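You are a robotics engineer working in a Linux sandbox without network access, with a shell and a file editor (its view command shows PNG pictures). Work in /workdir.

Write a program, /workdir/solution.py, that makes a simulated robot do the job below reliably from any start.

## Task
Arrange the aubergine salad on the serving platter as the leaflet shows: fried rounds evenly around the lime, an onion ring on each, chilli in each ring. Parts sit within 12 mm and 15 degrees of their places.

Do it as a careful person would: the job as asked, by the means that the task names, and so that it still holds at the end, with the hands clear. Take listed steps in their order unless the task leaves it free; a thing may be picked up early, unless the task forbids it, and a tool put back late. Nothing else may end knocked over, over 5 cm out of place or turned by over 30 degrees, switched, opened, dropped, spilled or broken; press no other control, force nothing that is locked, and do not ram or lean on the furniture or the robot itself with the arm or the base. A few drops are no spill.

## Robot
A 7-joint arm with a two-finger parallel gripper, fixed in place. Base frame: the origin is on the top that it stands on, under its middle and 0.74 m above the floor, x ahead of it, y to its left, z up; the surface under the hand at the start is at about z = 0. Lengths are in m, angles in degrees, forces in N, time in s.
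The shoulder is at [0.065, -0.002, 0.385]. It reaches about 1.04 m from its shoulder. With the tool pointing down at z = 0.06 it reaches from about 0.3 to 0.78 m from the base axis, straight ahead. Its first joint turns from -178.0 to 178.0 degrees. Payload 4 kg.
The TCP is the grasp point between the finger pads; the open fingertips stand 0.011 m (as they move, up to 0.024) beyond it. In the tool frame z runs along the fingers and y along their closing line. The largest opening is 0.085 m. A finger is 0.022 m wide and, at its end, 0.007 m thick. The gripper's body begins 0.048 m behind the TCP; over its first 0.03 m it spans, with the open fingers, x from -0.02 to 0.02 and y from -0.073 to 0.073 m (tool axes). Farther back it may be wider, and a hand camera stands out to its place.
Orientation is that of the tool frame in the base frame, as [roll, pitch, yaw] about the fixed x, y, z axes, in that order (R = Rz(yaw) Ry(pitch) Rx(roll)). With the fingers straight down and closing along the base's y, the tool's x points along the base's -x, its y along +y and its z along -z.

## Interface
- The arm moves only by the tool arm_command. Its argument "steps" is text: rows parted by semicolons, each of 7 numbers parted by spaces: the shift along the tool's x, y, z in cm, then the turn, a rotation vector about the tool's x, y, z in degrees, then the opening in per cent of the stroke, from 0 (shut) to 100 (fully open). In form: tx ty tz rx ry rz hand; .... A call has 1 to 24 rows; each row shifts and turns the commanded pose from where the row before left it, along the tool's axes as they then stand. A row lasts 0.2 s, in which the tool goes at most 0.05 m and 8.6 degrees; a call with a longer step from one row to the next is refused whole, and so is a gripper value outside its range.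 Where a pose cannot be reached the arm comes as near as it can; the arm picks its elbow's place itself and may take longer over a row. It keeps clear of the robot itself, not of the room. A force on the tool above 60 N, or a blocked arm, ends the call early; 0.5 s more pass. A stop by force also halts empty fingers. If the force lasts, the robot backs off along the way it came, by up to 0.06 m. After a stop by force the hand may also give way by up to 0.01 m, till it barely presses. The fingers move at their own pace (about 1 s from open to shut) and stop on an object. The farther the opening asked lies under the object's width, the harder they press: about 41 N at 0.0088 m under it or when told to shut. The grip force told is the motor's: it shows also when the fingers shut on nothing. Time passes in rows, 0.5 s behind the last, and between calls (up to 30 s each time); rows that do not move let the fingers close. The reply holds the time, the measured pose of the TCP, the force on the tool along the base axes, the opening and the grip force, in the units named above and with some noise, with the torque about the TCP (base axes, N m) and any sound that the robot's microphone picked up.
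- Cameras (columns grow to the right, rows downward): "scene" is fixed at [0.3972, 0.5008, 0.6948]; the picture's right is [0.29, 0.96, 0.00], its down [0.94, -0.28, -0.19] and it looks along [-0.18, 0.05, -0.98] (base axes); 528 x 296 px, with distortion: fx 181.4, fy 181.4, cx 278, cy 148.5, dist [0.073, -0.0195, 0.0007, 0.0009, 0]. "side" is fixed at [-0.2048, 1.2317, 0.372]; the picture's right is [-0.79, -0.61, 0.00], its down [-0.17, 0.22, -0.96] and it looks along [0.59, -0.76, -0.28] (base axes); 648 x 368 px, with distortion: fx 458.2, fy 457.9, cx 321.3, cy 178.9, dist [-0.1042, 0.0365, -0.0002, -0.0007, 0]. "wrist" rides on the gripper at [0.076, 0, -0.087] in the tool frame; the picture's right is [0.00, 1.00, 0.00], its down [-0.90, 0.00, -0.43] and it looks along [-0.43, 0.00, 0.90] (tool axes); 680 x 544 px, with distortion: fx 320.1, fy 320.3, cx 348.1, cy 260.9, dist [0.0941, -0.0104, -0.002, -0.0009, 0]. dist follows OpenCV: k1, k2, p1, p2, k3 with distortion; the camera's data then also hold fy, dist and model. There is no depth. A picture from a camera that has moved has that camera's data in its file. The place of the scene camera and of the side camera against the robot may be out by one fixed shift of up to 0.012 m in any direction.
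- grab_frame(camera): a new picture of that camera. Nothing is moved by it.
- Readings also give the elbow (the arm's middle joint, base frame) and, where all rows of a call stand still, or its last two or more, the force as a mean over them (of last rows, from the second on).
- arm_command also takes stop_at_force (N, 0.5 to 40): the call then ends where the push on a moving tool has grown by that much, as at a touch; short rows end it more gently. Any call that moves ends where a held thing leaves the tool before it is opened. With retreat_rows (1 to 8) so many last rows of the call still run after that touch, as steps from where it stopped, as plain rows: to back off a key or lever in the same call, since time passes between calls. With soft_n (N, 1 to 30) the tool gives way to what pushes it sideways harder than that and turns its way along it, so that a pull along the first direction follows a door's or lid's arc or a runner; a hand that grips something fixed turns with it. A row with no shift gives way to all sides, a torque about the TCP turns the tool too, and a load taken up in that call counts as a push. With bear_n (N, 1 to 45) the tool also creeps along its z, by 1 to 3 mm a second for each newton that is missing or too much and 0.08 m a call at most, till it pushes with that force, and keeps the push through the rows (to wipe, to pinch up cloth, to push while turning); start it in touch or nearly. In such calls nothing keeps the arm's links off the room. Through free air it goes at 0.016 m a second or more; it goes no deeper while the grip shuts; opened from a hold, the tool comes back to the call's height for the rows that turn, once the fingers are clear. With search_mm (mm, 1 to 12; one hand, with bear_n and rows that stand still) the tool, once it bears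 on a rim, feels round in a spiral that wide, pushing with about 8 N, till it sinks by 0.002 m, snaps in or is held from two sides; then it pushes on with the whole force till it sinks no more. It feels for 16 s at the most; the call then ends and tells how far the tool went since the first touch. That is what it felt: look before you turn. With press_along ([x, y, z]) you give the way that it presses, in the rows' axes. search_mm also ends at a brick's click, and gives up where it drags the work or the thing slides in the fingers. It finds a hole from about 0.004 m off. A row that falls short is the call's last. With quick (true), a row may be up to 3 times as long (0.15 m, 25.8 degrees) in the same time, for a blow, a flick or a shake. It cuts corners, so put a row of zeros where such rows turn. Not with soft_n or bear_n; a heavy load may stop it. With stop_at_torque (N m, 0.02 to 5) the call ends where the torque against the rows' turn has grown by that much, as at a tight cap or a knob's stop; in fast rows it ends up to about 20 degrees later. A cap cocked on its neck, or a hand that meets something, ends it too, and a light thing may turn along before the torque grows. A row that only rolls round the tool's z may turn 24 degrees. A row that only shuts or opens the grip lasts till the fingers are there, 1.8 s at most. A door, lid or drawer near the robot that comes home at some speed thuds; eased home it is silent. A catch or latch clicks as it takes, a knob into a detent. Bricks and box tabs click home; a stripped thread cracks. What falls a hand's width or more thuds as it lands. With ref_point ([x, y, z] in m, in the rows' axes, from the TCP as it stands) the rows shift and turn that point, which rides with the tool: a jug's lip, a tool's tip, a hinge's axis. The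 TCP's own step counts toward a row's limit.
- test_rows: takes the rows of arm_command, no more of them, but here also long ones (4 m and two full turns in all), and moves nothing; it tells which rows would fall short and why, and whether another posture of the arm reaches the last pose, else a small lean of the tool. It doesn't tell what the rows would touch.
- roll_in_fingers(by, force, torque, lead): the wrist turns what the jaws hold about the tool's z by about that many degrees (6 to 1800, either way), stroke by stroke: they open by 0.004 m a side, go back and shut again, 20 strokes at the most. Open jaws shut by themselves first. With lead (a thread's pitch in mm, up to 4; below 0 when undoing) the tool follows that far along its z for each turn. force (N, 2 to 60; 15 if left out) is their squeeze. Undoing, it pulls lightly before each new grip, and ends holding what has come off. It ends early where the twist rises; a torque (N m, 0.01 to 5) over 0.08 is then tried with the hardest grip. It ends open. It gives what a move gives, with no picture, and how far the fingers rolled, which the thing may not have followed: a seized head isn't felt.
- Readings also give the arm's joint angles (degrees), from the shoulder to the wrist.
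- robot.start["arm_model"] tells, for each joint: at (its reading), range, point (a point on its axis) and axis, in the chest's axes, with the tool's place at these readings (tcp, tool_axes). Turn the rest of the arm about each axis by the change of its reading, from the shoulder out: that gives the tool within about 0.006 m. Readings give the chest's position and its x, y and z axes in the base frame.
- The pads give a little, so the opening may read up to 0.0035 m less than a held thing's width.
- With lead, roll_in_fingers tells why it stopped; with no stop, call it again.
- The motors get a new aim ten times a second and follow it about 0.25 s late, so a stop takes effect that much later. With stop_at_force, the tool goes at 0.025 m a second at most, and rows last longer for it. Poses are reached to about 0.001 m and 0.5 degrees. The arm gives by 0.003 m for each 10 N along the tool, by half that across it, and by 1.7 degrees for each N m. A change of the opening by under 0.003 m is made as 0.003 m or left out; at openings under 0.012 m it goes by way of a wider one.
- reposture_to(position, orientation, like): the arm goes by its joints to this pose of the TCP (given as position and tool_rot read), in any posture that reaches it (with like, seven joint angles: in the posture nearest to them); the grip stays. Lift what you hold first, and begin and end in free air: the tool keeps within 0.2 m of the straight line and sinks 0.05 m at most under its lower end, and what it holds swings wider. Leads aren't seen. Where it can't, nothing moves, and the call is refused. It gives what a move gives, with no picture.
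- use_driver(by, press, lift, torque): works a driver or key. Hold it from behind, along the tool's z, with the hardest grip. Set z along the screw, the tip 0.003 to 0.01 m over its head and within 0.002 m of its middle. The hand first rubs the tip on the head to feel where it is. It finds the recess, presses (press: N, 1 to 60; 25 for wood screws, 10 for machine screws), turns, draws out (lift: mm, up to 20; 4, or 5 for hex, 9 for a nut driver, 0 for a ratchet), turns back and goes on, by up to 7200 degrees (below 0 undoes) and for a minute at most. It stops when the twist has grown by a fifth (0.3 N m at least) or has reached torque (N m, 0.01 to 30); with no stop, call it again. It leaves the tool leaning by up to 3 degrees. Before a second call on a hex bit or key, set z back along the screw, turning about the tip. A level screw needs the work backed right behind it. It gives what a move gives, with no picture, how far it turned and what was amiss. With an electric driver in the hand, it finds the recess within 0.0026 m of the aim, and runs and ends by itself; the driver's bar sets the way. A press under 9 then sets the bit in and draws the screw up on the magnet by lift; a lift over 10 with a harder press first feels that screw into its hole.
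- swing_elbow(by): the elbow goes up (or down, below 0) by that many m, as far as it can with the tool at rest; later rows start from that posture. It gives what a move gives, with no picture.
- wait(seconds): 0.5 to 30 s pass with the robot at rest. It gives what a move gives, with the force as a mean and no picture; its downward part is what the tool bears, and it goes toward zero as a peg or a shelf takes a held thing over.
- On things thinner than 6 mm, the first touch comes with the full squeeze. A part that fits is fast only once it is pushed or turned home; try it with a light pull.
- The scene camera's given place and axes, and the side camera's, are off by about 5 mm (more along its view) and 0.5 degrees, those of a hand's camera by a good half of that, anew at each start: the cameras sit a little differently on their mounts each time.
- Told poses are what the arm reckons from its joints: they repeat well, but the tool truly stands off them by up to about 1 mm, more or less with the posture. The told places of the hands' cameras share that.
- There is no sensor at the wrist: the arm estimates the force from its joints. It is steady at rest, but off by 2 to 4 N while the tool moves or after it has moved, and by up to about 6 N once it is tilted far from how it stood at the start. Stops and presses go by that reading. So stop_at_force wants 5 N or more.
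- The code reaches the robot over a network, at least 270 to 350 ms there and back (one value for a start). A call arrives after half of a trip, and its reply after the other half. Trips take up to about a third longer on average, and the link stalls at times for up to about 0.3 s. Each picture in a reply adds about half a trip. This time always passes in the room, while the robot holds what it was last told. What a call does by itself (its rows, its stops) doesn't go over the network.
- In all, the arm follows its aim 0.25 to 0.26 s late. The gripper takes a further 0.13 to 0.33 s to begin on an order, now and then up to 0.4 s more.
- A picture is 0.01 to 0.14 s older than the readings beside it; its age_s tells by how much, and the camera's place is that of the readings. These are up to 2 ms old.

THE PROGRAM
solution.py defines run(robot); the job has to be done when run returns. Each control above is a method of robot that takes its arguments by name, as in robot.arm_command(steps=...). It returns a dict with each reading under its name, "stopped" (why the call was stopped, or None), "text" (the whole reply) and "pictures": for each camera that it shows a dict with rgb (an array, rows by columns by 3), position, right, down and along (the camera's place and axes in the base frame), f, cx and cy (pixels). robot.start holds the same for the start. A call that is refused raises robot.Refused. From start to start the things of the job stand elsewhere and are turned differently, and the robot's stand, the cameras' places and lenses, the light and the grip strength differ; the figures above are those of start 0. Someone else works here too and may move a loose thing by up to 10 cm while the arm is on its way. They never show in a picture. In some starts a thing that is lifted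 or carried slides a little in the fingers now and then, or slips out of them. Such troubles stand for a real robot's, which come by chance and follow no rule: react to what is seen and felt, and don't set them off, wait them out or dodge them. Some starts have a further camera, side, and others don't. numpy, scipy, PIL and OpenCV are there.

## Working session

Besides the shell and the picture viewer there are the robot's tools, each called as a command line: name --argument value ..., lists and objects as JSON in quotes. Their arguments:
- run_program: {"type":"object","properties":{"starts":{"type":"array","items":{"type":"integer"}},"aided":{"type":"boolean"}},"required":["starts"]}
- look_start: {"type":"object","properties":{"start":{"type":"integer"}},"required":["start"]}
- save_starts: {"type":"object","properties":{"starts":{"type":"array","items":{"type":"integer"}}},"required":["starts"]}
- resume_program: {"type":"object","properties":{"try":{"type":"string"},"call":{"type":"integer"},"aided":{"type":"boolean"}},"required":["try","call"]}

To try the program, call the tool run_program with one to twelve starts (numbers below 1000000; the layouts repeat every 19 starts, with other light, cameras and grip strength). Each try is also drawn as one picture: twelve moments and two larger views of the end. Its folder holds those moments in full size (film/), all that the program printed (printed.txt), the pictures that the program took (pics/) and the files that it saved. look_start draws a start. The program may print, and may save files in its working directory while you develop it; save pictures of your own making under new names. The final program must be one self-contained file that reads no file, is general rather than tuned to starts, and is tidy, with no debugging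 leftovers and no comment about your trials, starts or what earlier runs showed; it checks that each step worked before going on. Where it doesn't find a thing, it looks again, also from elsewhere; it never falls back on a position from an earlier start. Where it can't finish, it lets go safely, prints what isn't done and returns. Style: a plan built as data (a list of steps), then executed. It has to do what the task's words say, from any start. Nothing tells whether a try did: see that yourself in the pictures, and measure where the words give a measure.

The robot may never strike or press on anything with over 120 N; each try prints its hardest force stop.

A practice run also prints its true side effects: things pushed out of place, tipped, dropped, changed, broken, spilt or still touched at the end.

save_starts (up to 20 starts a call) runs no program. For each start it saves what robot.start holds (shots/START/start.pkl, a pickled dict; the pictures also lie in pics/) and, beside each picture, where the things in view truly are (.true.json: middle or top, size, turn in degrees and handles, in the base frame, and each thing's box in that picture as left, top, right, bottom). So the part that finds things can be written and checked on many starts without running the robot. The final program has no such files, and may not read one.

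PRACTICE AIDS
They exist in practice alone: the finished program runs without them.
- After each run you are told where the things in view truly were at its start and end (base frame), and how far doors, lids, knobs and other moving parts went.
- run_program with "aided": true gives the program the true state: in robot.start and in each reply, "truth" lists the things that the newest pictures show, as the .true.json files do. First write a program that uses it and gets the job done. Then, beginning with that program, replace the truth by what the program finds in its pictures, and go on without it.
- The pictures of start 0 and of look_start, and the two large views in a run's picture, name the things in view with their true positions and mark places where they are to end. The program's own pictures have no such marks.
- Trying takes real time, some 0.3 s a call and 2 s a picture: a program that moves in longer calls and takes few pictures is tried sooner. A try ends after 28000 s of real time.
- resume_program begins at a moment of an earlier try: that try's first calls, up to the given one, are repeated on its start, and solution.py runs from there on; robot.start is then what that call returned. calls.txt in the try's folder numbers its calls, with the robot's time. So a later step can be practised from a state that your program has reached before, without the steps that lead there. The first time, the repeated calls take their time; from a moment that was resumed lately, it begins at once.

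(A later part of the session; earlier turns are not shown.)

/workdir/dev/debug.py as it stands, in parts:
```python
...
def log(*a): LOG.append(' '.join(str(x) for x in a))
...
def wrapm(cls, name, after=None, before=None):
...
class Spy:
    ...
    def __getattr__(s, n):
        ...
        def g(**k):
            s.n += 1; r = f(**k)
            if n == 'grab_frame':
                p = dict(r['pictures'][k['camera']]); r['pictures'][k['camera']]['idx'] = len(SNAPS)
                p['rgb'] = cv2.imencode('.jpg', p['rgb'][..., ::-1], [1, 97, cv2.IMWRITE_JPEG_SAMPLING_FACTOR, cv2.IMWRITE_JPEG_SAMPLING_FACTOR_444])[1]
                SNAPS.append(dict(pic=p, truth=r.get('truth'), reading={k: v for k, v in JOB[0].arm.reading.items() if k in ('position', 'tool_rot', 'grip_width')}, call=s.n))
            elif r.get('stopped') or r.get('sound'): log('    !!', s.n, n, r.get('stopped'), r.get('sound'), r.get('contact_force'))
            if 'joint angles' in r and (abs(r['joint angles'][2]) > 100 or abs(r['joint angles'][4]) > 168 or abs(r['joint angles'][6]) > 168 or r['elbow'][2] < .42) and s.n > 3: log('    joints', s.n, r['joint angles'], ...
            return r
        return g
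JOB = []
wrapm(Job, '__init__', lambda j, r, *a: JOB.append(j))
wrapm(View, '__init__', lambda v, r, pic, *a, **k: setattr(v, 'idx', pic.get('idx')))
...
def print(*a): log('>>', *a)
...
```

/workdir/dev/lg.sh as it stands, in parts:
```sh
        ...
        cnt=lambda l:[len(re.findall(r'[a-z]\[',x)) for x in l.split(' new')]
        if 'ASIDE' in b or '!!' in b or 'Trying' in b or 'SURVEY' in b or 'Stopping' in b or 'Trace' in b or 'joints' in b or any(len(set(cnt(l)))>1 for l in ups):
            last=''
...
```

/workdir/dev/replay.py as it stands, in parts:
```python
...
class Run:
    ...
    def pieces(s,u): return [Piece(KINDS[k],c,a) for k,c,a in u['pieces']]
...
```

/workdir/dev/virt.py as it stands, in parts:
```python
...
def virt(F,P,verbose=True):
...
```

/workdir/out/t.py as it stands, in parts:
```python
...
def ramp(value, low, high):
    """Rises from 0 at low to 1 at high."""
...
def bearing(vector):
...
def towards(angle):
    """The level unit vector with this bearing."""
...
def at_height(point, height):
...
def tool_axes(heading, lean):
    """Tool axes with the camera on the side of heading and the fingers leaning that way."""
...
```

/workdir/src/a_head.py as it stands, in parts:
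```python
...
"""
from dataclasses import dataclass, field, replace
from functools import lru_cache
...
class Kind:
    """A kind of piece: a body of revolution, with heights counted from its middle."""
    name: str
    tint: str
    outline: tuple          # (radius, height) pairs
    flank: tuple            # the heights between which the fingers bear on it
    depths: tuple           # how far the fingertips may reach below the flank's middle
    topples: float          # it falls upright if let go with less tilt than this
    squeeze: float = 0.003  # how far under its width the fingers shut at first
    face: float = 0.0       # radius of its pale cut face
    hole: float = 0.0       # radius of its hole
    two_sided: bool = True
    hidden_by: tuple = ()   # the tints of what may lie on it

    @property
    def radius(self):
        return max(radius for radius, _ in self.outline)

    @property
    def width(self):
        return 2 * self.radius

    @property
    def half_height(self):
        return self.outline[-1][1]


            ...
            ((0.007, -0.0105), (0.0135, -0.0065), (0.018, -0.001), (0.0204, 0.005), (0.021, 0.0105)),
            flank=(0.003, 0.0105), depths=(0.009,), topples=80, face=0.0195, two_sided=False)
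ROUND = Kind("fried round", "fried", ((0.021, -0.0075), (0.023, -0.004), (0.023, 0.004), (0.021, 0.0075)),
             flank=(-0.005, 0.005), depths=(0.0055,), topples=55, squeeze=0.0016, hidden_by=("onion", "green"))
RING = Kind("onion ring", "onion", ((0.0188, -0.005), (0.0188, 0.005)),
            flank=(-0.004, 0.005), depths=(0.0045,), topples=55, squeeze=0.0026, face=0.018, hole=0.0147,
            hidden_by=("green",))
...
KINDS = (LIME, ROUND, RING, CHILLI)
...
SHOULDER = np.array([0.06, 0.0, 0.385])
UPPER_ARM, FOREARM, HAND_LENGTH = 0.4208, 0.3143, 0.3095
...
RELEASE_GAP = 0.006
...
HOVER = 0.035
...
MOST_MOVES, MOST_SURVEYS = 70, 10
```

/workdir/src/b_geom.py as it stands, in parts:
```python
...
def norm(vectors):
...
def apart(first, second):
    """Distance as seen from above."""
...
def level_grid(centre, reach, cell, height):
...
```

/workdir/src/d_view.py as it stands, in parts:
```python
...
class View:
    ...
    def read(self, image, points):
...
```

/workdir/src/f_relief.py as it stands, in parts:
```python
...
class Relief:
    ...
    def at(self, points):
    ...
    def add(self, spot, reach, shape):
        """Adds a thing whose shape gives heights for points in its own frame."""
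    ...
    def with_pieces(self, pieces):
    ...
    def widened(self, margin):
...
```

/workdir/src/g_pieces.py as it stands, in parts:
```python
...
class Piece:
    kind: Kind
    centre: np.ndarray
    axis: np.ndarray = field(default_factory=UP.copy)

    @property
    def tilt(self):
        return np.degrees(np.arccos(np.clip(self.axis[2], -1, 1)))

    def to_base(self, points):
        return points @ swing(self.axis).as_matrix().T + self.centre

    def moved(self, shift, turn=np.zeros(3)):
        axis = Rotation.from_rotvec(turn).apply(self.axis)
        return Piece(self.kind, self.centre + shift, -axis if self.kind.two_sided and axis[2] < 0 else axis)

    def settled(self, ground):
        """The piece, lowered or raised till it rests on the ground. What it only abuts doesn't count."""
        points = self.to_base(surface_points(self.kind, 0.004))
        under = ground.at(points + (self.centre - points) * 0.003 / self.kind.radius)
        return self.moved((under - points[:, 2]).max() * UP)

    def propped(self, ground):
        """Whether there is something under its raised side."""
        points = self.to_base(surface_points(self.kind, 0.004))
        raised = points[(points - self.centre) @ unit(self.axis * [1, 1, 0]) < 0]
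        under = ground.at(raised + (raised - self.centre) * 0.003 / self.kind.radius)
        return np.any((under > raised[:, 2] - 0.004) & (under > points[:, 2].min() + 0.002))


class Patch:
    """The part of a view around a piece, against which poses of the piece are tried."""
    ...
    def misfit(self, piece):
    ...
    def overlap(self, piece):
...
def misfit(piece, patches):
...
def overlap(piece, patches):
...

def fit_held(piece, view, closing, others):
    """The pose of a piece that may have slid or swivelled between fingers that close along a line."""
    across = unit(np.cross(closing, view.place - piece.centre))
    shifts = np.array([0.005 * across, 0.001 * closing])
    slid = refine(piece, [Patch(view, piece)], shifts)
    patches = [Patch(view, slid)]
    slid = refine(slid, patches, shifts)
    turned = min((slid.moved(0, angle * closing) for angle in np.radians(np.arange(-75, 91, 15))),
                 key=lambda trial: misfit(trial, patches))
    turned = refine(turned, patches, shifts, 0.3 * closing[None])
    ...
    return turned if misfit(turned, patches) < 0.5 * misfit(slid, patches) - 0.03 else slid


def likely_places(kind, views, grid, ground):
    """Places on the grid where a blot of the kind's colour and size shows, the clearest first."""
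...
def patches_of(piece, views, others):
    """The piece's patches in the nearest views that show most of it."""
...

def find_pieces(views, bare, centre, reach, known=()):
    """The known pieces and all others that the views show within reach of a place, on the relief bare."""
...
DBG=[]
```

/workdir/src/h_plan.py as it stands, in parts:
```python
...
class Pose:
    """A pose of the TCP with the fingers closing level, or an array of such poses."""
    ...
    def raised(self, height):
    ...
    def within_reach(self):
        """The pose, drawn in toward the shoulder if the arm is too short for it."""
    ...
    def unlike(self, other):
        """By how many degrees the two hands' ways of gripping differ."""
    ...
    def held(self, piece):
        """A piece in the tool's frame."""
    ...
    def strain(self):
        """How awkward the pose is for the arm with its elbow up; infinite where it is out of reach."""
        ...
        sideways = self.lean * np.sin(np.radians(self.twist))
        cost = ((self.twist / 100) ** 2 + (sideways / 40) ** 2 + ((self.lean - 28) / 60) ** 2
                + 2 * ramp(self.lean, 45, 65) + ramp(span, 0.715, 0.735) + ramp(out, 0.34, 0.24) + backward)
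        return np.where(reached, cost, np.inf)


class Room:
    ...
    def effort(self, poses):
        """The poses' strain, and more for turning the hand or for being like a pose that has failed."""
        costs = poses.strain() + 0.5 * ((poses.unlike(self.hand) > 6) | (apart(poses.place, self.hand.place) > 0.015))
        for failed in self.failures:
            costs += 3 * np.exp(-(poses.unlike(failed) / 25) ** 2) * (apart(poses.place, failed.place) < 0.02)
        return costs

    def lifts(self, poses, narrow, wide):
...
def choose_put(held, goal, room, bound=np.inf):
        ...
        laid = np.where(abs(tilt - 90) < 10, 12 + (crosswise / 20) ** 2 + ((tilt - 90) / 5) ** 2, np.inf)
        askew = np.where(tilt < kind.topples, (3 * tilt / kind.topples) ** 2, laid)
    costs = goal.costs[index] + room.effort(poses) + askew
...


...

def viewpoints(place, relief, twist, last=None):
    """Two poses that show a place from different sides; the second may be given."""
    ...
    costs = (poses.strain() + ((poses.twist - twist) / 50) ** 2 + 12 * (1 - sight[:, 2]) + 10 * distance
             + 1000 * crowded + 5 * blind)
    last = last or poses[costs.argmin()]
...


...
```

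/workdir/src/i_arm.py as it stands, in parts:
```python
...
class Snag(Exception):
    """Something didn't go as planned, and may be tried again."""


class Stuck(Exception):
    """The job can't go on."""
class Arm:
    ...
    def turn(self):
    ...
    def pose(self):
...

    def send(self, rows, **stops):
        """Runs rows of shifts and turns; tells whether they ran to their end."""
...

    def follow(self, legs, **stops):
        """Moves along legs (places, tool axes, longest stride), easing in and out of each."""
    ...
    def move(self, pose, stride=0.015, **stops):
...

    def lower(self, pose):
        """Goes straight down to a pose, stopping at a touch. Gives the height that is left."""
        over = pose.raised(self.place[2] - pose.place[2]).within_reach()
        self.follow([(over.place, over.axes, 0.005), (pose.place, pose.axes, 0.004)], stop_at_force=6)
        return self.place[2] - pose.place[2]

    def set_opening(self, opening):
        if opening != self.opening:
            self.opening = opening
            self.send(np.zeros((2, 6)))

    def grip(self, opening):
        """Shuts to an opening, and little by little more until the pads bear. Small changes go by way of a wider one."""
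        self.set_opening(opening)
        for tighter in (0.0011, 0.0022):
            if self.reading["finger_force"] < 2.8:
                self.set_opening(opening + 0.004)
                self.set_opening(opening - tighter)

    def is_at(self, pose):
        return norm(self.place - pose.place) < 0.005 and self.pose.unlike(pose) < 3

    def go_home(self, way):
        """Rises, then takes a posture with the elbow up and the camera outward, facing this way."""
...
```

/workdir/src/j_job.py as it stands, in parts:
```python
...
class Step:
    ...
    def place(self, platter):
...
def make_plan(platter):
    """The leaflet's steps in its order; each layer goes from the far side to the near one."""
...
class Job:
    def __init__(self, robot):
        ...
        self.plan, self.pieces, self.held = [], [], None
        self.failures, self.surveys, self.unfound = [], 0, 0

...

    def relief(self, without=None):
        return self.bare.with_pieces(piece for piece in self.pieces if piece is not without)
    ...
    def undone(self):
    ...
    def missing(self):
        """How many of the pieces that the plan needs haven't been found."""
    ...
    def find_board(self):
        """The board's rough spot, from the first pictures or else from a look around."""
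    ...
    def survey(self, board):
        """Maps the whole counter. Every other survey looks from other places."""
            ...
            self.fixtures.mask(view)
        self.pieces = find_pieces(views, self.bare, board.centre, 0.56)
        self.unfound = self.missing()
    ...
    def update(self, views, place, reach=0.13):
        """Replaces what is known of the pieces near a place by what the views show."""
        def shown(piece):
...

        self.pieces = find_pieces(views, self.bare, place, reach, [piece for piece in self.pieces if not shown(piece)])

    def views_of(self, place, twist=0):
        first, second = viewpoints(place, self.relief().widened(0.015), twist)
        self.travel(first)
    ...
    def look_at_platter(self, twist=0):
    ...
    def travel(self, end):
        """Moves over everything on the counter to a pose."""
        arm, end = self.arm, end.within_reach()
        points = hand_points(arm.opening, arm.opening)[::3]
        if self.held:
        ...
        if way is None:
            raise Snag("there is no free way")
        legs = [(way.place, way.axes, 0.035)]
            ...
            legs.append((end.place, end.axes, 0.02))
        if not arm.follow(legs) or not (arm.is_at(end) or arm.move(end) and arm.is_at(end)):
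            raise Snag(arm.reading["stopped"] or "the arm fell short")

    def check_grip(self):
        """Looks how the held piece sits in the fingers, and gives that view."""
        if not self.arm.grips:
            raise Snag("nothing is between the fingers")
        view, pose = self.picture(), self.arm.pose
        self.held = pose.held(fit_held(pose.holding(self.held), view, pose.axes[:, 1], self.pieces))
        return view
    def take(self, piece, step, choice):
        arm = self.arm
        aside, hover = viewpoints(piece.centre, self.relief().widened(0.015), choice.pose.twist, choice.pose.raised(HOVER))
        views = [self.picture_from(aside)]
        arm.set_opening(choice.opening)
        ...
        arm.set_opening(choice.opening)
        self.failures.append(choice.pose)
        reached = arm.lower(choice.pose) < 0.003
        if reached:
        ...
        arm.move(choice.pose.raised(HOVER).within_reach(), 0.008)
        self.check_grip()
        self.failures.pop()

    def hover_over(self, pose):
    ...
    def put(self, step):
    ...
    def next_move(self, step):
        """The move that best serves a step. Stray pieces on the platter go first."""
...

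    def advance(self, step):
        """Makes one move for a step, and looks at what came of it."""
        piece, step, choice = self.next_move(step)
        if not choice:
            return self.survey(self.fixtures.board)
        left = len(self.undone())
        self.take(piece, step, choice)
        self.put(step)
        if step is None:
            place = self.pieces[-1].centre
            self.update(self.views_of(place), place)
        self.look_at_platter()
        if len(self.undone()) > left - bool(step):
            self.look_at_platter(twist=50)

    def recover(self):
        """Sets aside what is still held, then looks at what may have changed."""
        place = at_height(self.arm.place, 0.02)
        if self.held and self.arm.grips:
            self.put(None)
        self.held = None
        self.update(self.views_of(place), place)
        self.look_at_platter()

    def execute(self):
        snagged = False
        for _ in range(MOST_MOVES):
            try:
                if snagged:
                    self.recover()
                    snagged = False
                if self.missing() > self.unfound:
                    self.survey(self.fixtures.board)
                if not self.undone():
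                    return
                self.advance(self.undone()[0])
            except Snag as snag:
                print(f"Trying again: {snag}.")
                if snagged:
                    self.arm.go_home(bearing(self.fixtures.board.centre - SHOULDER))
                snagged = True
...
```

```bash
cd /workdir && sed -n 20,28p runs/009_start3/calls.txt && cat > solution.py <<'P'
def run(robot):
    def g(*ws):
        r=robot.arm_command(steps="; ".join(f"0 0 0 0 0 0 {w/.85:.3f}" for w in ws))
        print(ws,round(r['grip_width']*1000,1),r['finger_force'],r['time_s'],(r['stopped'] or '')[:30])
    print(robot.start['grip_width'],robot.start['position'])
    for ws in [(39,39),(43,43),(37.9,37.9),(48,48),(39,39),(48,48),(38,38),(48,48),(37,37),(48,48),(36,36),(48,48),(35,35),(48,48),(39,39),(36,36),(48,48),(39,39),(38,38),(48,48),(39,39),(37,37),(48,48),(39,39),(43,38,38),(48,38,38),(48,48),(42,42),(39,39),(48,48)]:g(*ws)
P
```

```text
20 62.7 s grab_frame
21 64.7 s arm_command
22 67.0 s arm_command
23 67.3 s grab_frame
24 71.9 s arm_command
25 74.4 s arm_command
26 76.6 s arm_command
27 77.0 s grab_frame
28 80.7 s arm_command
```

resume_program --try "009_start3" --call 23 --aided true

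```text
start 3: the program ran to its end; ended at 115 s after 30 calls; force stops 0; side effects: none; picture: runs/012_start3/film.png
truly, at the start (base frame, m): serving platter middle [0.77, 0.299, 0.011], turned -141.0 degrees; lime half middle [0.565, -0.015, 0.023], turned -64.0 degrees; fried aubergine round middle [0.361, 0.171, 0.007], turned -46.0 degrees; red onion ring middle [0.654, 0.056, 0.017], turned 157.0 degrees; green chilli piece middle [0.637, 0.121, 0.019], turned -97.0 degrees; fried aubergine round middle [0.418, 0.235, 0.007], turned -63.0 degrees; red onion ring middle [0.47, 0.134, 0.017], turned -103.0 degrees; green chilli piece middle [0.625, -0.078, 0.007], turned -152.0 degrees; fried aubergine round middle [0.329, 0.111, 0.009], turned 46.0 degrees; red onion ring middle [0.597, 0.195, 0.017], turned 33.0 degrees; green chilli piece middle [0.397, 0.145, 0.007], turned 47.0 degrees; fried aubergine round middle [0.512, 0.321, 0.007], turned 65.0 degrees; red onion ring middle [0.484, 0.051, 0.017], turned -24.0 degrees; green chilli piece middle [0.67, 0.135, 0.019], turned 177.0 degrees; fried aubergine round middle [0.509, 0.191, 0.019], turned -121.0 degrees; red onion ring middle [0.561, 0.139, 0.017], turned -44.0 degrees
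truly, at the end (base frame, m): serving platter middle [0.77, 0.299, 0.011], turned -141.0 degrees; lime half middle [0.565, -0.015, 0.023], turned -64.0 degrees; fried aubergine round middle [0.361, 0.171, 0.007], turned -46.0 degrees; red onion ring middle [0.654, 0.056, 0.017], turned 157.0 degrees; green chilli piece middle [0.637, 0.121, 0.019], turned -97.0 degrees; fried aubergine round middle [0.418, 0.235, 0.007], turned -63.0 degrees; red onion ring middle [0.47, 0.134, 0.017], turned -103.0 degrees; green chilli piece middle [0.625, -0.078, 0.007], turned -152.0 degrees; fried aubergine round middle [0.329, 0.111, 0.009], turned 46.0 degrees; red onion ring middle [0.597, 0.195, 0.017], turned 33.0 degrees; green chilli piece middle [0.397, 0.145, 0.007], turned 47.0 degrees; fried aubergine round middle [0.512, 0.321, 0.007], turned 65.0 degrees; red onion ring middle [0.484, 0.051, 0.017], turned -24.0 degrees; green chilli piece middle [0.67, 0.135, 0.019], turned 177.0 degrees; fried aubergine round middle [0.509, 0.191, 0.019], turned -121.0 degrees; red onion ring middle [0.561, 0.139, 0.017], turned -44.0 degrees
0.0545 [0.5643, -0.0146, 0.0795]
(39, 39) 39.2 0.2 69.3 
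(43, 43) 43.2 0.0 70.6 
(37.9, 37.9) 38.4 0.0 72.0 
(48, 48) 48.4 0.1 73.6 
(39, 39) 39.2 0.2 75.2 
(48, 48) 48.4 0.0 76.9 
(38, 38) 38.4 0.1 78.3 
(48, 48) 48.4 0.2 79.9 
(37, 37) 37.2 0.2 81.5 
(48, 48) 48.4 0.0 83.2 
(36, 36) 36.4 0.1 84.8 
(48, 48) 48.4 0.0 86.4 
(35, 35) 35.2 0.0 88.2 
(48, 48) 48.4 0.1 89.9 
(39, 39) 39.2 0.1 91.5 
(36, 36) 36.4 0.0 92.7 
(48, 48) 48.4 0.1 94.3 
(39, 39) 39.2 0.0 96.0 
(38, 38) 39.2 0.1 97.2 
(48, 48) 48.4 0.0 98.8 
(39, 39) 39.2 0.1 100.5 
(37, 37) 36.4 0.1 102.2 
(48, 48) 48.4 0.1 103.8 
(39, 39) 39.2 0.1 105.4 
(43, 38, 38) 38.4 0.1 107.3 
(48, 38, 38) 38.4 0.0 109.6 
(48, 48) 48.4 0.0 111.0 
(42, 42) 42.3 0.0 112.6 
(39, 39) 39.6 0.0 113.8 
(48, 48) 48.4 0.0 115.3
```

resume_program --try "009_start3" --call 24 --aided true

```text
start 3: the program ran to its end; ended at 127 s after 30 calls; force stops 0; side effects: none; picture: runs/013_start3/film.png
truly, at the start (base frame, m): serving platter middle [0.77, 0.299, 0.011], turned -141.0 degrees; lime half middle [0.565, -0.015, 0.023], turned -64.0 degrees; fried aubergine round middle [0.361, 0.171, 0.007], turned -46.0 degrees; red onion ring middle [0.654, 0.056, 0.017], turned 157.0 degrees; green chilli piece middle [0.637, 0.121, 0.019], turned -97.0 degrees; fried aubergine round middle [0.418, 0.235, 0.007], turned -63.0 degrees; red onion ring middle [0.47, 0.134, 0.017], turned -103.0 degrees; green chilli piece middle [0.625, -0.078, 0.007], turned -152.0 degrees; fried aubergine round middle [0.329, 0.111, 0.009], turned 46.0 degrees; red onion ring middle [0.597, 0.195, 0.017], turned 33.0 degrees; green chilli piece middle [0.397, 0.145, 0.007], turned 47.0 degrees; fried aubergine round middle [0.512, 0.321, 0.007], turned 65.0 degrees;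 red onion ring middle [0.484, 0.051, 0.017], turned -24.0 degrees; green chilli piece middle [0.67, 0.135, 0.019], turned 177.0 degrees; fried aubergine round middle [0.509, 0.191, 0.019], turned -121.0 degrees; red onion ring middle [0.561, 0.139, 0.017], turned -44.0 degrees
truly, at the end (base frame, m): serving platter middle [0.77, 0.299, 0.011], turned -141.0 degrees; lime half middle [0.566, -0.015, 0.023], turned -64.0 degrees; fried aubergine round middle [0.361, 0.171, 0.007], turned -46.0 degrees; red onion ring middle [0.654, 0.056, 0.017], turned 157.0 degrees; green chilli piece middle [0.637, 0.121, 0.019], turned -97.0 degrees; fried aubergine round middle [0.418, 0.235, 0.007], turned -63.0 degrees; red onion ring middle [0.47, 0.134, 0.017], turned -103.0 degrees; green chilli piece middle [0.625, -0.078, 0.007], turned -152.0 degrees; fried aubergine round middle [0.329, 0.111, 0.009], turned 46.0 degrees; red onion ring middle [0.597, 0.195, 0.017], turned 33.0 degrees; green chilli piece middle [0.397, 0.145, 0.007], turned 47.0 degrees; fried aubergine round middle [0.512, 0.321, 0.007], turned 65.0 degrees; red onion ring middle [0.484, 0.051, 0.017], turned -24.0 degrees; green chilli piece middle [0.67, 0.135, 0.019], turned 177.0 degrees; fried aubergine round middle [0.509, 0.191, 0.019], turned -121.0 degrees; red onion ring middle [0.561, 0.139, 0.017], turned -44.0 degrees
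0.0545 [0.5637, -0.0154, 0.0447]
(39, 39) 38.4 28.9 74.4 stopped in row 2: the held thi
(43, 43) 43.2 0.1 76.0 
(37.9, 37.9) 40.0 8.6 77.5 
(48, 48) 48.0 0.1 78.9 
(39, 39) 40.4 4.1 80.7 
(48, 48) 48.0 0.0 82.3 
(38, 38) 40.4 5.9 84.0 
(48, 48) 47.6 0.2 85.6 
(37, 37) 39.6 10.4 87.7 
(48, 48) 48.0 0.0 89.3 
(36, 36) 39.6 13.1 91.7 
(48, 48) 48.4 0.0 93.3 
(35, 35) 39.2 15.3 95.6 
(48, 48) 48.4 0.1 97.2 
(39, 39) 40.4 4.4 99.6 stopped in row 2: the held thi
(36, 36) 39.2 14.8 101.8 
(48, 48) 48.4 0.1 103.2 
(39, 39) 40.4 4.5 105.4 stopped in row 2: the held thi
(38, 38) 40.0 7.8 107.1 
(48, 48) 48.4 0.1 108.7 
(39, 39) 38.8 29.5 111.5 
(37, 37) 39.6 11.4 113.1 
(48, 48) 48.8 0.0 114.8 
(39, 39) 40.4 4.0 116.4 
(43, 38, 38) 40.0 7.8 118.2 
(48, 38, 38) 40.0 8.7 120.4 
(48, 48) 48.4 0.1 122.0 
(42, 42) 42.3 0.2 123.7 
(39, 39) 39.6 12.6 125.0 
(48, 48) 47.6 0.0 126.5
```

```bash
cd /workdir && sed -n 37,48p runs/009_start3/calls.txt && cat > solution.py <<'P'
def run(robot):
    def g(*ws):
        r=robot.arm_command(steps="; ".join(f"0 0 0 0 0 0 {w/.85:.3f}" for w in ws))
        if ws[-1]<50:print(ws,round(r['grip_width']*1000,1),r['finger_force'],(r['stopped'] or '')[:16])
    print(robot.start['grip_width'],robot.start['position'])
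    for w in [44.4,54,44.4,54,45,44.5,44,43.5,54,45.5,44.8,44.1,54,44,54,43.5,54,44.4,54,40,54,44.4,54,0,0,0,54,44.4,54,44.4,54]:g(w,w)
    print([t for t in robot.grab_frame(camera='wrist')['truth'] if 'round' in t['name']][:2])
P
```

```text
37 97.0 s grab_frame
38 103.3 s arm_command
39 103.7 s grab_frame
40 105.5 s arm_command
41 107.4 s arm_command
42 107.7 s grab_frame
43 112.0 s arm_command
44 113.7 s arm_command
45 115.9 s arm_command
46 116.2 s grab_frame
47 119.8 s arm_command
48 120.2 s grab_frame
```

resume_program --try "009_start3" --call 43 --aided true

```text
start 3: the program ran to its end; ended at 163 s after 32 calls; force stops 0; side effects: none; picture: runs/014_start3/film.png
truly, at the start (base frame, m): serving platter middle [0.77, 0.299, 0.011], turned -141.0 degrees; lime half middle [0.565, -0.015, 0.023], turned -64.0 degrees; fried aubergine round middle [0.361, 0.171, 0.007], turned -46.0 degrees; red onion ring middle [0.654, 0.056, 0.017], turned 157.0 degrees; green chilli piece middle [0.637, 0.121, 0.019], turned -97.0 degrees; fried aubergine round middle [0.418, 0.235, 0.007], turned -63.0 degrees; red onion ring middle [0.47, 0.134, 0.017], turned -103.0 degrees; green chilli piece middle [0.625, -0.078, 0.007], turned -152.0 degrees; fried aubergine round middle [0.329, 0.111, 0.009], turned 46.0 degrees; red onion ring middle [0.597, 0.195, 0.017], turned 33.0 degrees; green chilli piece middle [0.397, 0.145, 0.007], turned 47.0 degrees; fried aubergine round middle [0.512, 0.321, 0.007], turned 65.0 degrees; red onion ring middle [0.484, 0.051, 0.017], turned -24.0 degrees; green chilli piece middle [0.67, 0.135, 0.019], turned 177.0 degrees; fried aubergine round middle [0.509, 0.191, 0.019], turned -121.0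 degrees; red onion ring middle [0.561, 0.139, 0.017], turned -44.0 degrees
truly, at the end (base frame, m): serving platter middle [0.77, 0.299, 0.011], turned -141.0 degrees; lime half middle [0.772, 0.3, 0.017], turned -40.0 degrees; fried aubergine round middle [0.361, 0.171, 0.007], turned -46.0 degrees; red onion ring middle [0.654, 0.056, 0.017], turned 157.0 degrees; green chilli piece middle [0.637, 0.121, 0.019], turned -97.0 degrees; fried aubergine round middle [0.418, 0.235, 0.007], turned -63.0 degrees; red onion ring middle [0.47, 0.134, 0.017], turned -103.0 degrees; green chilli piece middle [0.625, -0.078, 0.007], turned -152.0 degrees; fried aubergine round middle [0.329, 0.111, 0.009], turned 46.0 degrees; red onion ring middle [0.597, 0.195, 0.017], turned 33.0 degrees; green chilli piece middle [0.397, 0.145, 0.007], turned 47.0 degrees; fried aubergine round middle [0.514, 0.321, 0.007], turned 65.0 degrees; red onion ring middle [0.484, 0.051, 0.017], turned -24.0 degrees; green chilli piece middle [0.67, 0.135, 0.019], turned 177.0 degrees; fried aubergine round middle [0.509, 0.191, 0.019], turned -121.0 degrees; red onion ring middle [0.561, 0.139, 0.017], turned -44.0 degrees
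0.0584 [0.5134, 0.3205, 0.0274]
(44.4, 44.4) 46.0 3.8 
(44.4, 44.4) 46.0 3.1 
(45, 45) 46.0 1.7 
(44.5, 44.5) 45.6 4.9 
(44, 44) 45.6 4.6 
(43.5, 43.5) 45.6 6.3 
(45.5, 45.5) 46.4 1.1 
(44.8, 44.8) 48.8 0.9 stopped in row 2
(44.1, 44.1) 45.6 5.5 
(44, 44) 45.6 3.7 
(43.5, 43.5) 45.6 5.9 
(44.4, 44.4) 45.6 4.5 
(40, 40) 44.8 19.6 
(44.4, 44.4) 46.0 3.7 
(0, 0) 44.0 33.9 
(0, 0) 44.0 34.2 
(0, 0) 44.0 34.4 
(44.4, 44.4) 44.4 26.5 
(44.4, 44.4) 44.4 30.3 
[{'name': 'fried aubergine round', 'centre': [0.361, 0.171, 0.007], 'size': [0.046, 0.046, 0.015], 'yaw': -46.0, 'tilt': 0, 'foot_top_z': [0.0, 0.015]}, {'name': 'fried aubergine round', 'centre': [0.418, 0.235, 0.007], 'size': [0.046, 0.046, 0.015], 'yaw': -63.0, 'tilt': 0, 'foot_top_z': [0.0, 0.015]}]
```

```bash
cd /workdir && python - <<'P'
import re
def sub(f,a,b,n=1):
    t=open(f).read();assert t.count(a)>=1,(f,a);assert n!=1 or t.count(a)==1,(f,a,t.count(a));open(f,'w').write(t.replace(a,b))
A,G,H,I,J=('src/'+x for x in('a_head.py','g_pieces.py','h_plan.py','i_arm.py','j_job.py'))
sub(A,"    squeeze: float = 0.003  # how far","    squeeze: float          # how far")
sub(A,"topples=80, face","topples=80, squeeze=0.004, face")
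sub(A,"squeeze=0.0016","squeeze=0.002")
sub(A,"squeeze=0.0026","squeeze=0.003")
sub(H,"cost = ((self.twist / 100) ** 2 + (sideways / 40) ** 2 + ((self.lean - 28) / 60) ** 2\n                + 2 * ramp(self.lean, 45, 65)",
      "cost = ((self.twist / 80) ** 2 + 4 * ramp(abs(self.twist), 90, 140) + (sideways / 35) ** 2\n                + ((self.lean - 28) / 60) ** 2 + 2 * ramp(self.lean, 45, 65)\n               ")
sub(H,"(3 * tilt / kind.topples) ** 2, laid)","(4.5 * tilt / kind.topples) ** 2, laid)")
t=open(I).read()
a=t.index("    def lower(self");b=t.index("    def set_opening")
t=t[:a]+'''    def lower(self, pose):
        """Goes straight down to a pose, unless a touch is felt twice on the way. Gives the height that is left."""
        gripped = self.grips
        for force in (6, 7):
            if self.place[2] - pose.place[2] > 0.002 and self.grips == gripped:
                over = pose.raised(self.place[2] - pose.place[2]).within_reach()
                self.follow([(over.place, over.axes, 0.005), (pose.place, pose.axes, 0.004)], stop_at_force=force)
        return self.place[2] - pose.place[2]

'''+t[b:]
a=t.index("    def grip(self");b=t.index("    def is_at")
t=t[:a]+'''    def grip(self, opening):
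        """Shuts to an opening, and little by little more until the pads bear."""
        for tighter in (0, 0.001, 0.002, 0.003):
            self.set_opening(opening - tighter)
            if self.reading["finger_force"] > 3:
                return

'''+t[b:]
a=t.index("    def go_home")
t=t[:a]+'''    def reposture(self, way):
        """Takes a posture with the elbow up and the camera outward, facing this way; tells whether it could."""
        with suppress(self.robot.Refused):
            self.reading = self.robot.reposture_to(
                position=at_height(SHOULDER + 0.42 * towards(way), 0.38).tolist(),
                orientation=Rotation.from_matrix(tool_axes(way, 15)).as_euler("xyz", degrees=True).tolist(),
                like=[float(way), 5, 0, 105, 0, 55, 0])
            return True
        return False

    def go_home(self, way):
        """Rises, draws in and takes the home posture. If need be it straightens the wrist, which then unwinds on the spot."""
        here, axes = bearing(self.place - SHOULDER), self.turn.as_matrix()
        drawn_in = at_height(SHOULDER + 0.45 * towards(here), 0.4)
        self.follow([(at_height(self.place, max(self.place[2], 0.2)), axes, 0.03), (drawn_in, axes, 0.04)])
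        if not self.reposture(way):
            straighten, _ = Rotation.align_vectors([tool_axes(here, 50)[:, 2]], [self.turn.as_matrix()[:, 2]])
            self.follow([(drawn_in, (straighten * self.turn).as_matrix(), 0.04)])
            self.reading = self.robot.swing_elbow(by=0.4)
            self.reposture(here)
'''
t=t.replace('''    """Something didn't go as planned, and may be tried again."""
''','''    """Something didn't go as planned, and may be tried again. If a pose was at fault, it is given."""

    def __init__(self, reason, pose=None):
        super().__init__(reason)
        self.pose = pose
''')
t=t.replace('''    def send(self''','''    @property
    def wound(self):
        """Whether the elbow has swung out, or the wrist has turned far toward its stops."""
        return np.any(np.abs(self.reading["joint angles"][2::2]) > (70, 100, 150))

    def send(self''')
open(I,'w').write(t)
sub(A,"from dataclasses","from contextlib import suppress\nfrom dataclasses")
P
python -c "
import scipy;print(scipy.__version__)
from scipy.spatial.transform import Rotation as R
print(R.align_vectors([[1,0,0]],[[0,0,1]])[0].as_rotvec())"
cat src/*.py > solution.py; cat >> solution.py <<'P'
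def run(robot):
    job=Job(robot);a=job.arm
    f=a.reposture
    def g(w):
        b=np.round(a.reading['joint angles']).astype(int).tolist();r=f(w);print(' repo',b,r);return r
    a.reposture=g
    def show(t):print(t,np.round(a.reading['joint angles']).astype(int).tolist(),round(a.reading['elbow'][2],2),round(a.reading['time_s']))
    a.go_home(0);show('home')
    def go(out,tw,lean):
        ax=tool_axes(tw,lean);p=at_height(SHOULDER+out*towards(0.)+HAND_LENGTH*ax[:,2],.22)
        try:job.travel(Pose(p,float(tw),float(lean)))
        except Snag as e:print(e)
    for seq in [[(.3,0,55),(.4,120,45)],[(.3,0,55),(.4,120,45),(.4,60,20),(.45,0,10)],[(.3,0,55),(.4,120,45),(.4,60,20),(.45,0,10),(.4,-135,0)],[(.3,0,55),(.4,120,45),(.4,60,20),(.45,0,10),(.4,-135,0),(.4,90,-35)],[(.3,0,55),(.3,-135,45),(.5,-135,0),(.5,60,45)]]:
        for q in seq:go(*q)
        show('wound');a.go_home(20);show('home')
P
```

```text
1.16.1
[0.         1.57079633 0.        ]
```

run_program --starts '[17]' --aided true

```text
start 17: the program ran to its end; ended at 169 s after 38 calls; force stops 0; side effects: none; picture: runs/015_start17/film.png
truly, at the start (base frame, m): serving platter middle [0.665, 0.184, 0.011], turned -135.0 degrees; lime half middle [0.458, -0.157, 0.023], turned -45.0 degrees; fried aubergine round middle [0.391, 0.057, 0.019], turned 64.0 degrees; red onion ring middle [0.333, -0.022, 0.017], turned -93.0 degrees; green chilli piece middle [0.509, -0.311, 0.007], turned -108.0 degrees; fried aubergine round middle [0.535, 0.048, 0.019], turned -136.0 degrees; red onion ring middle [0.593, -0.272, 0.005], turned 14.0 degrees; green chilli piece middle [0.446, 0.036, 0.019], turned -57.0 degrees; fried aubergine round middle [0.344, 0.159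, 0.007], turned -49.0 degrees; red onion ring middle [0.573, -0.037, 0.017], turned 69.0 degrees; green chilli piece middle [0.305, -0.081, 0.007], turned -132.0 degrees; fried aubergine round middle [0.545, -0.151, 0.013], turned -164.0 degrees; red onion ring middle [0.256, 0.187, 0.005], turned -44.0 degrees; green chilli piece middle [0.314, -0.11, 0.007], turned 82.0 degrees; fried aubergine round middle [0.474, 0.231, 0.007], turned -145.0 degrees; red onion ring middle [0.417, -0.04, 0.017], turned 91.0 degrees
truly, at the end (base frame, m): serving platter middle [0.665, 0.184, 0.011], turned -135.0 degrees; lime half middle [0.458, -0.157, 0.023], turned -45.0 degrees; fried aubergine round middle [0.391, 0.057, 0.019], turned 64.0 degrees; red onion ring middle [0.333, -0.022, 0.017], turned -93.0 degrees; green chilli piece middle [0.509, -0.311, 0.007], turned -108.0 degrees; fried aubergine round middle [0.535, 0.048, 0.019], turned -136.0 degrees; red onion ring middle [0.593, -0.272, 0.005], turned 14.0 degrees; green chilli piece middle [0.446, 0.036, 0.019], turned -57.0 degrees; fried aubergine round middle [0.344, 0.159, 0.007], turned -49.0 degrees; red onion ring middle [0.573, -0.037, 0.017], turned 69.0 degrees; green chilli piece middle [0.305, -0.081, 0.007], turned -132.0 degrees; fried aubergine round middle [0.545, -0.151, 0.013], turned -164.0 degrees; red onion ring middle [0.256, 0.187, 0.005], turned -44.0 degrees; green chilli piece middle [0.314, -0.11, 0.007], turned 82.0 degrees; fried aubergine round middle [0.474, 0.231, 0.007], turned -145.0 degrees; red onion ring middle [0.417, -0.04, 0.017], turned 91.0 degrees
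 repo [26, 21, -18, 83, 6, 77, 136] True
home [1, 7, 2, 106, 0, 52, 0] 0.8 10
wound [-14, 40, -19, 115, 146, -55, -36] 0.71 18
 repo [-6, 31, -20, 85, 147, -82, -63] True
home [18, 7, -2, 106, 0, 51, 0] 0.8 31
wound [25, 36, 38, 103, 146, -42, -150] 0.73 45
 repo [53, 26, 78, 95, 149, -71, -150] True
home [19, 7, -1, 106, 0, 52, 0] 0.8 61
the arm fell short
wound [39, 92, 124, 108, 99, -117, -176] 0.37 80
 repo [38, 83, 125, 102, 106, -118, -176] True
home [21, 7, 1, 106, 0, 52, 0] 0.8 96
the arm fell short
wound [47, 62, 83, 116, 134, -43, -38] 0.57 122
 repo [50, 51, 102, 99, 151, -65, -40] True
home [21, 7, 1, 106, 0, 52, 0] 0.8 134
the arm fell short
wound [-36, 89, -98, 94, -88, -54, 175] 0.4 155
 repo [-56, 70, -120, 116, -110, -64, 162] True
home [18, 7, -2, 106, 0, 52, 0] 0.8 169
```

```bash
cd /workdir && cat > dev/ed.py <<'P'
import re
def sub(f,a,b,n=1):
    t=open(f).read();assert t.count(a)>=1,(f,a);assert n!=1 or t.count(a)==1,(f,a,t.count(a));open(f,'w').write(t.replace(a,b))
def between(f,a,b,new):
    t=open(f).read();i=t.index(a);j=t.index(b,i) if b else len(t);open(f,'w').write(t[:i]+new+t[j:])
A,B,C,D,E,F,G,H,I,J=('/workdir/src/'+x for x in('a_head.py','b_geom.py','c_hand.py','d_view.py','e_fixtures.py','f_relief.py','g_pieces.py','h_plan.py','i_arm.py','j_job.py'))
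P
python - <<'P'
exec(open('/workdir/dev/ed.py').read())
# ---- pieces: no debug hooks, hysteresis
t=open(G).read()
t=re.sub(r'\n    DBG.append\(.*','',t).replace('DBG=[]\n','').rstrip('\n')+'\n'
t=t.replace("def fit_held(piece, view, closing, others):","def fit_held(piece, view, closing):")
open(G,'w').write(t)
between(G,"def find_pieces",None,'''def find_pieces(views, bare, centre, reach, known=(), expected=()):
    """The known pieces and all others that the views show within reach of a place. Expected ones need less proof."""
    grid, found = level_grid(centre, reach + 0.03, 0.002, 0), list(known)
    for rank, kind in enumerate(KINDS):
        ground = bare.with_pieces(piece for piece in found if piece.kind in KINDS[:rank])
        guesses = [(place, 0.45) for place in likely_places(kind, views, grid, ground)]
        guesses += [(piece.centre, 0.3) for piece in expected if piece.kind is kind]
        for place, proof in guesses:
            taken = any(other.kind.tint == kind.tint and apart(other.centre, place) < other.kind.radius for other in found)
            if taken or apart(place, centre) > reach or bare.at(place) > 0.04:
                continue
            patches = patches_of(Piece(kind, place), views, found)
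            if patches and overlap(Piece(kind, place), patches) > 0.15:
                piece = fit_piece(Piece(kind, place), patches, ground)
                if overlap(piece, patches) > proof:
                    found.append(piece)
    return found
''')
# ---- planner: failures also steer the viewpoints
sub(H,'''        costs = poses.strain() + 0.5 * ((poses.unlike(self.hand) > 6) | (apart(poses.place, self.hand.place) > 0.015))
        for failed in self.failures:
            costs += 3 * np.exp(-(poses.unlike(failed) / 25) ** 2) * (apart(poses.place, failed.place) < 0.02)
        return costs
''','''        moved = (poses.unlike(self.hand) > 6) | (apart(poses.place, self.hand.place) > 0.015)
        return poses.strain() + 0.5 * moved + 3 * poses.likeness(self.failures)
''')
sub(H,'''    def to_base(self, points):
        return points @ np.float32(np''','''    def likeness(self, others):
        """About how many of the other poses are much the same, whatever their height."""
        return sum(np.exp(-(self.unlike(other) / 25) ** 2) * (apart(self.place, other.place) < 0.02) for other in others)

    def to_base(self, points):
        return points @ np.float32(np''')
sub(H,"def viewpoints(place, relief, twist, last=None):","def viewpoints(place, relief, failures, twist, last=None):")
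sub(H,"+ 1000 * crowded + 5 * blind)","+ 1000 * crowded + 5 * blind + 3 * poses.likeness(failures))")
# ---- job
sub(J,'''        self.pieces = find_pieces(views, self.bare, place, reach, [piece for piece in self.pieces if not shown(piece)])
''','''        expected = [piece for piece in self.pieces if shown(piece)]
        known = [piece for piece in self.pieces if piece not in expected]
        self.pieces = find_pieces(views, self.bare, place, reach, known, expected)
''')
sub(J,"self.relief().widened(0.015), twist)","self.relief().widened(0.015), self.failures, twist)")
sub(J,'''        aside, hover = viewpoints(piece.centre, self.relief().widened(0.015), choice.pose.twist, choice.pose.raised(HOVER))
''','''        hover = choice.pose.raised(HOVER)
        aside, _ = viewpoints(piece.centre, self.relief().widened(0.015), self.failures, hover.twist, hover)
''')
sub(J,"pose.axes[:, 1], self.pieces))","pose.axes[:, 1]))")
sub(J,'''        arm, end = self.arm, end.within_reach()
''','''        arm, aim, end = self.arm, end, end.within_reach()
        if arm.wound and not self.held and arm.pose.unlike(end) > 45:
            arm.go_home(bearing(arm.place - SHOULDER))
''')
sub(J,'''raise Snag("there is no free way")''','''raise Snag("there is no free way", aim)''')
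sub(J,'''        if not arm.follow(legs) or not (arm.is_at(end) or arm.move(end) and arm.is_at(end)):
            raise Snag(arm.reading["stopped"] or "the arm fell short")
''','''        if not arm.follow(legs) or not (arm.is_at(end) or arm.move(end)):
            raise Snag(arm.reading["stopped"], None if self.held and not arm.grips else aim)
        if not arm.is_at(end):
            raise Snag("the arm fell short", aim)
''')
sub(J,'''        self.failures.append(choice.pose)
        reached = arm.lower(choice.pose) < 0.003''','''        reached = arm.lower(choice.pose) < 0.003''')
sub(J,'''        self.check_grip()
        self.failures.pop()
''','''        if not self.holding:
            raise Snag("the piece didn't come up", choice.pose)
        self.check_grip()
''')
sub(J,'''                self.failures.append(choice.pose)
                raise Snag("the platter isn't where it was")''','''                raise Snag("the platter isn't where it was", choice.pose)''')
sub(J,'''            self.failures.append(choice.pose)
            raise Snag("the piece didn't get down to its place")''','''            raise Snag("the piece didn't get down to its place", choice.pose)''')
sub(J,'''    def relief(self, without''','''    @property
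    def holding(self):
        return self.held is not None and self.arm.grips

    def relief(self, without''')
sub(J,'''        if not self.arm.grips:
            raise Snag("nothing''','''        if not self.holding:
            raise Snag("nothing''')
sub(J,"self.failures, self.surveys, self.unfound = [], 0, 0","self.failures, self.surveys, self.unfound, self.done = [], 0, 0, set()")
between(J,"    def advance(self",None,'''    def advance(self, step):
        """Makes one move for a step, and looks at what came of it."""
        piece, step, choice = self.next_move(step)
        if not choice:
            return self.survey(self.fixtures.board)
        self.take(piece, step, choice)
        self.put(step)
        if step is None:
            place = self.pieces[-1].centre
            self.update(self.views_of(place), place)
        else:
            self.done.add(step)
        self.look_at_platter()

    def recover(self):
        """Sets aside what is still held, then looks at what may have changed."""
        place = at_height(self.arm.place, 0.02)
        self.set_aside()
        self.held = None
        self.update(self.views_of(place), place)
        self.look_at_platter()

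    def take_stock(self):
        """Looks again, from other sides, if a step seems to have come undone or a piece to be gone."""
        for twist in (45, -45):
            if self.done.intersection(self.undone()):
                self.look_at_platter(twist)
        if self.missing() > self.unfound:
            self.survey(self.fixtures.board)
            self.look_at_platter()
        self.done = set(self.plan).difference(self.undone())

    def execute(self):
        snagged = False
        for _ in range(MOST_MOVES):
            try:
                if snagged:
                    self.recover()
                    snagged = False
                self.take_stock()
                if not self.undone():
                    return
                self.advance(self.undone()[0])
            except Snag as snag:
                print(f"Trying again: {snag}.")
                if snag.pose:
                    self.failures.append(snag.pose)
                if snagged:
                    self.go_home()
                snagged = True
        raise Stuck("too many moves have failed")

    # ---- ending

    def set_aside(self):
        if self.holding:
            self.put(None)

    def let_go(self):
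        """Lowers what is held till it touches, wherever the hand is, and opens the fingers."""
        if self.holding:
            self.arm.lower(self.arm.pose.raised(-self.arm.place[2]))
            self.arm.set_opening(self.held.kind.width + RELEASE_GAP)
        self.held = None

    def go_home(self):
        self.arm.go_home(bearing(self.arm.place - SHOULDER))

    def withdraw(self):
        for action in (self.set_aside, self.let_go, self.go_home):
            with suppress(Snag, self.robot.Refused):
                action()


def run(robot):
    job = Job(robot)
    try:
        board = job.find_board()
        job.arm.go_home(bearing(board.centre - SHOULDER))
        job.survey(board)
        job.plan = make_plan(job.fixtures.platter)
        job.execute()
        print("The salad is arranged.")
    except (Stuck, Snag, robot.Refused) as trouble:
        print(f"Stopping: {trouble}. Not done: {', '.join(map(str, job.undone())) or 'the whole salad'}.")
    job.withdraw()
''')
sub(J,'''            arm.go_home(bearing(arm.place - SHOULDER))
        points''','''            self.go_home()
        points''')
sub(J,"self.pieces = find_pieces(views, self.bare, board.centre, 0.56)","self.pieces = find_pieces(views, self.bare, board.centre, 0.56, expected=self.pieces)")
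# ---- debug wrappers without hooks in the source
Dg='/workdir/dev/debug.py'
sub(Dg,"JOB = []\n",'''JOB = []; DBG = []
_fit_piece = fit_piece
def fit_piece(piece, patches, ground):
    p = _fit_piece(piece, patches, ground); p.dbg = [misfit(p, patches)], [q.overlap(p) for q in patches]; return p
_fit_held = fit_held
def fit_held(piece, view, closing):
    p = _fit_held(piece, view, closing)
    DBG.append((np.degrees(np.arccos(min(1, abs(p.axis @ piece.axis)))), overlap(p, [Patch(view, p)]), 1000 * norm(p.centre - piece.centre))); return p
wrapm(Arm, 'go_home', None, lambda a, way: log('    HOME', np.round(a.reading['joint angles']).astype(int).tolist()))
''')
between(Dg,"            if 'joint angles' in r and","            return r\n        return g","")
P
sed -i "s/or 'joints' in b/or 'HOME' in b and '>> The s' not in b/" dev/lg.sh; dev/build.sh; tail -5 runs/009_start5/calls.txt; tail -8 runs/009_start5/log.txt | cut -c1-200
(cat dev/load7.py dev/virt.py; cat <<'P'
for s in (5,17):
    F=pickle.load(open(f'out/fix7_{s}.pkl','rb'));P=pickle.load(open(f'out/pcs7_{s}.pkl','rb'))
    P=[Piece(next(k for k in KINDS if k.name==p.kind.name),p.centre,p.axis) for p in P] if hasattr(P[0],'kind') else [Piece(KINDS[k],c,a) for k,c,a in P]
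    print(s);virt(F,P)
P
) | dev/t.sh
```

```text
1651 solution.py
457 1017.0 s arm_command
458 1018.0 s arm_command
459 1019.2 s arm_command
460 1020.2 s arm_command
461 1021.8 s arm_command
    joints 458 [101.4, 88.0, 88.0, 93.5, 90.1, -67.1, -175.3] [-0.012, 0.4149, 0.3931]
>> Trying again: the arm fell short.
    joints 459 [101.5, 87.9, 87.9, 94.0, 90.2, -67.0, -175.3] [-0.0118, 0.4151, 0.394]
    joints 460 [101.7, 87.9, 87.9, 94.6, 90.3, -66.9, -175.5] [-0.0139, 0.4139, 0.394]
>> Trying again: the arm fell short.
    joints 461 [101.9, 84.7, 98.5, 93.8, 94.1, -77.4, -175.3] [-0.0141, 0.4131, 0.418]
>> Stopping: it found no way there; nothing moved. Not done: onion ring at 234 degrees, chilli piece at 234 degrees, chilli piece at 306 degrees.
END robot time 1021.8 cpu 185 pics 157
5
   onion ring final [-0.13 -0.2   0.01] tilt 0 cost 8.0 lean 5 tw 22 op 44 grip 1.1 | put cost 1.3 lean 10 tw 0 op 44 drop 1.0 tilt 5
   chilli piece final [ 0.27 -0.03  0.01] tilt 0 cost 8.8 lean 35 tw 0 op 25 grip 0.4 | put cost 7.1 lean 35 tw 0 op 19 drop 10.0 tilt 0
   chilli piece final [-0.07  0.08  0.02] tilt 0 cost 8.8 lean 25 tw 0 op 25 grip 0.4 | put cost 7.4 lean 25 tw 0 op 19 drop 10.0 tilt 0
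   chilli piece final [-0.3   0.12  0.01] tilt 0 cost 8.8 lean 25 tw 0 op 25 grip 0.4 | put cost 7.3 lean 25 tw 0 op 19 drop 10.0 tilt 0
   chilli piece final [-0.11 -0.13  0.02] tilt 0 cost 9.1 lean 15 tw 25 op 25 grip 0.4 | put cost 7.2 lean 15 tw 0 op 19 drop 10.0 tilt 0
   chilli piece STAGE(inf) [ 0.04 -0.14  0.01] tilt 86 cost 18.6 lean -30 tw 29 op 25 grip 2.1 | put cost 13.9 lean 0 tw -81 op 19 drop 1.0 tilt 90
   chilli piece STAGE(inf) [-0.08 -0.05  0.02] tilt 90 cost 8.6 lean 45 tw 18 op 25 grip 0.9 | put cost 5.2 lean -35 tw 0 op 19 drop 5.1 tilt 170
   chilli piece final [-0.08 -0.05  0.02] tilt 0 cost 8.6 lean 15 tw 0 op 25 grip 0.4 | put cost 7.2 lean 15 tw 0 op 19 drop 10.0 tilt 0
 l1.8/20 f2.2/35 f3.2/25 f3.8/30 f2.2/20 f3.2/10 o2.8/35 o2.5/30 o3.1/30 o2.3/10 o8.0/5 c8.8/35 c8.8/25 c8.8/25 c9.1/15 c18.6/-30* c8.6/45* c8.6/15
17
   chilli piece final [ 0.25 -0.17  0.01] tilt 0 cost 7.7 lean 5 tw 0 op 25 grip 0.4 | put cost 6.6 lean 0 tw 0 op 19 drop 8.5 tilt 5
   chilli piece final [-0.04  0.03  0.02] tilt 0 cost 8.2 lean -5 tw 0 op 25 grip 0.4 | put cost 7.0 lean 0 tw 0 op 19 drop 8.8 tilt 5
   chilli piece final [-0.06 -0.15  0.01] tilt 0 cost 9.6 lean -15 tw 46 op 25 grip 3.2 | put cost 3.7 lean -10 tw 0 op 19 drop 5.2 tilt 5
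   chilli piece STAGE(inf) [-0.03 -0.17  0.01] tilt 90 cost 11.6 lean -35 tw 19 op 25 grip 1.6 | put cost 8.2 lean 45 tw 0 op 19 drop 7.6 tilt 10
   chilli piece final [0.07 0.08 0.02] tilt 0 cost 8.0 lean 5 tw 0 op 25 grip 0.4 | put cost 7.0 lean 0 tw 0 op 19 drop 8.8 tilt 5
 l1.9/0 f1.7/5 f2.3/5 f3.0/5 f2.3/-5 f2.3/-5 o2.0/5 o2.3/0 o2.4/20 o2.9/-10 o2.9/-15 c6.7/25 c7.7/5 c8.2/-5 c9.6/-15 c11.6/-35* c8.0/5
```

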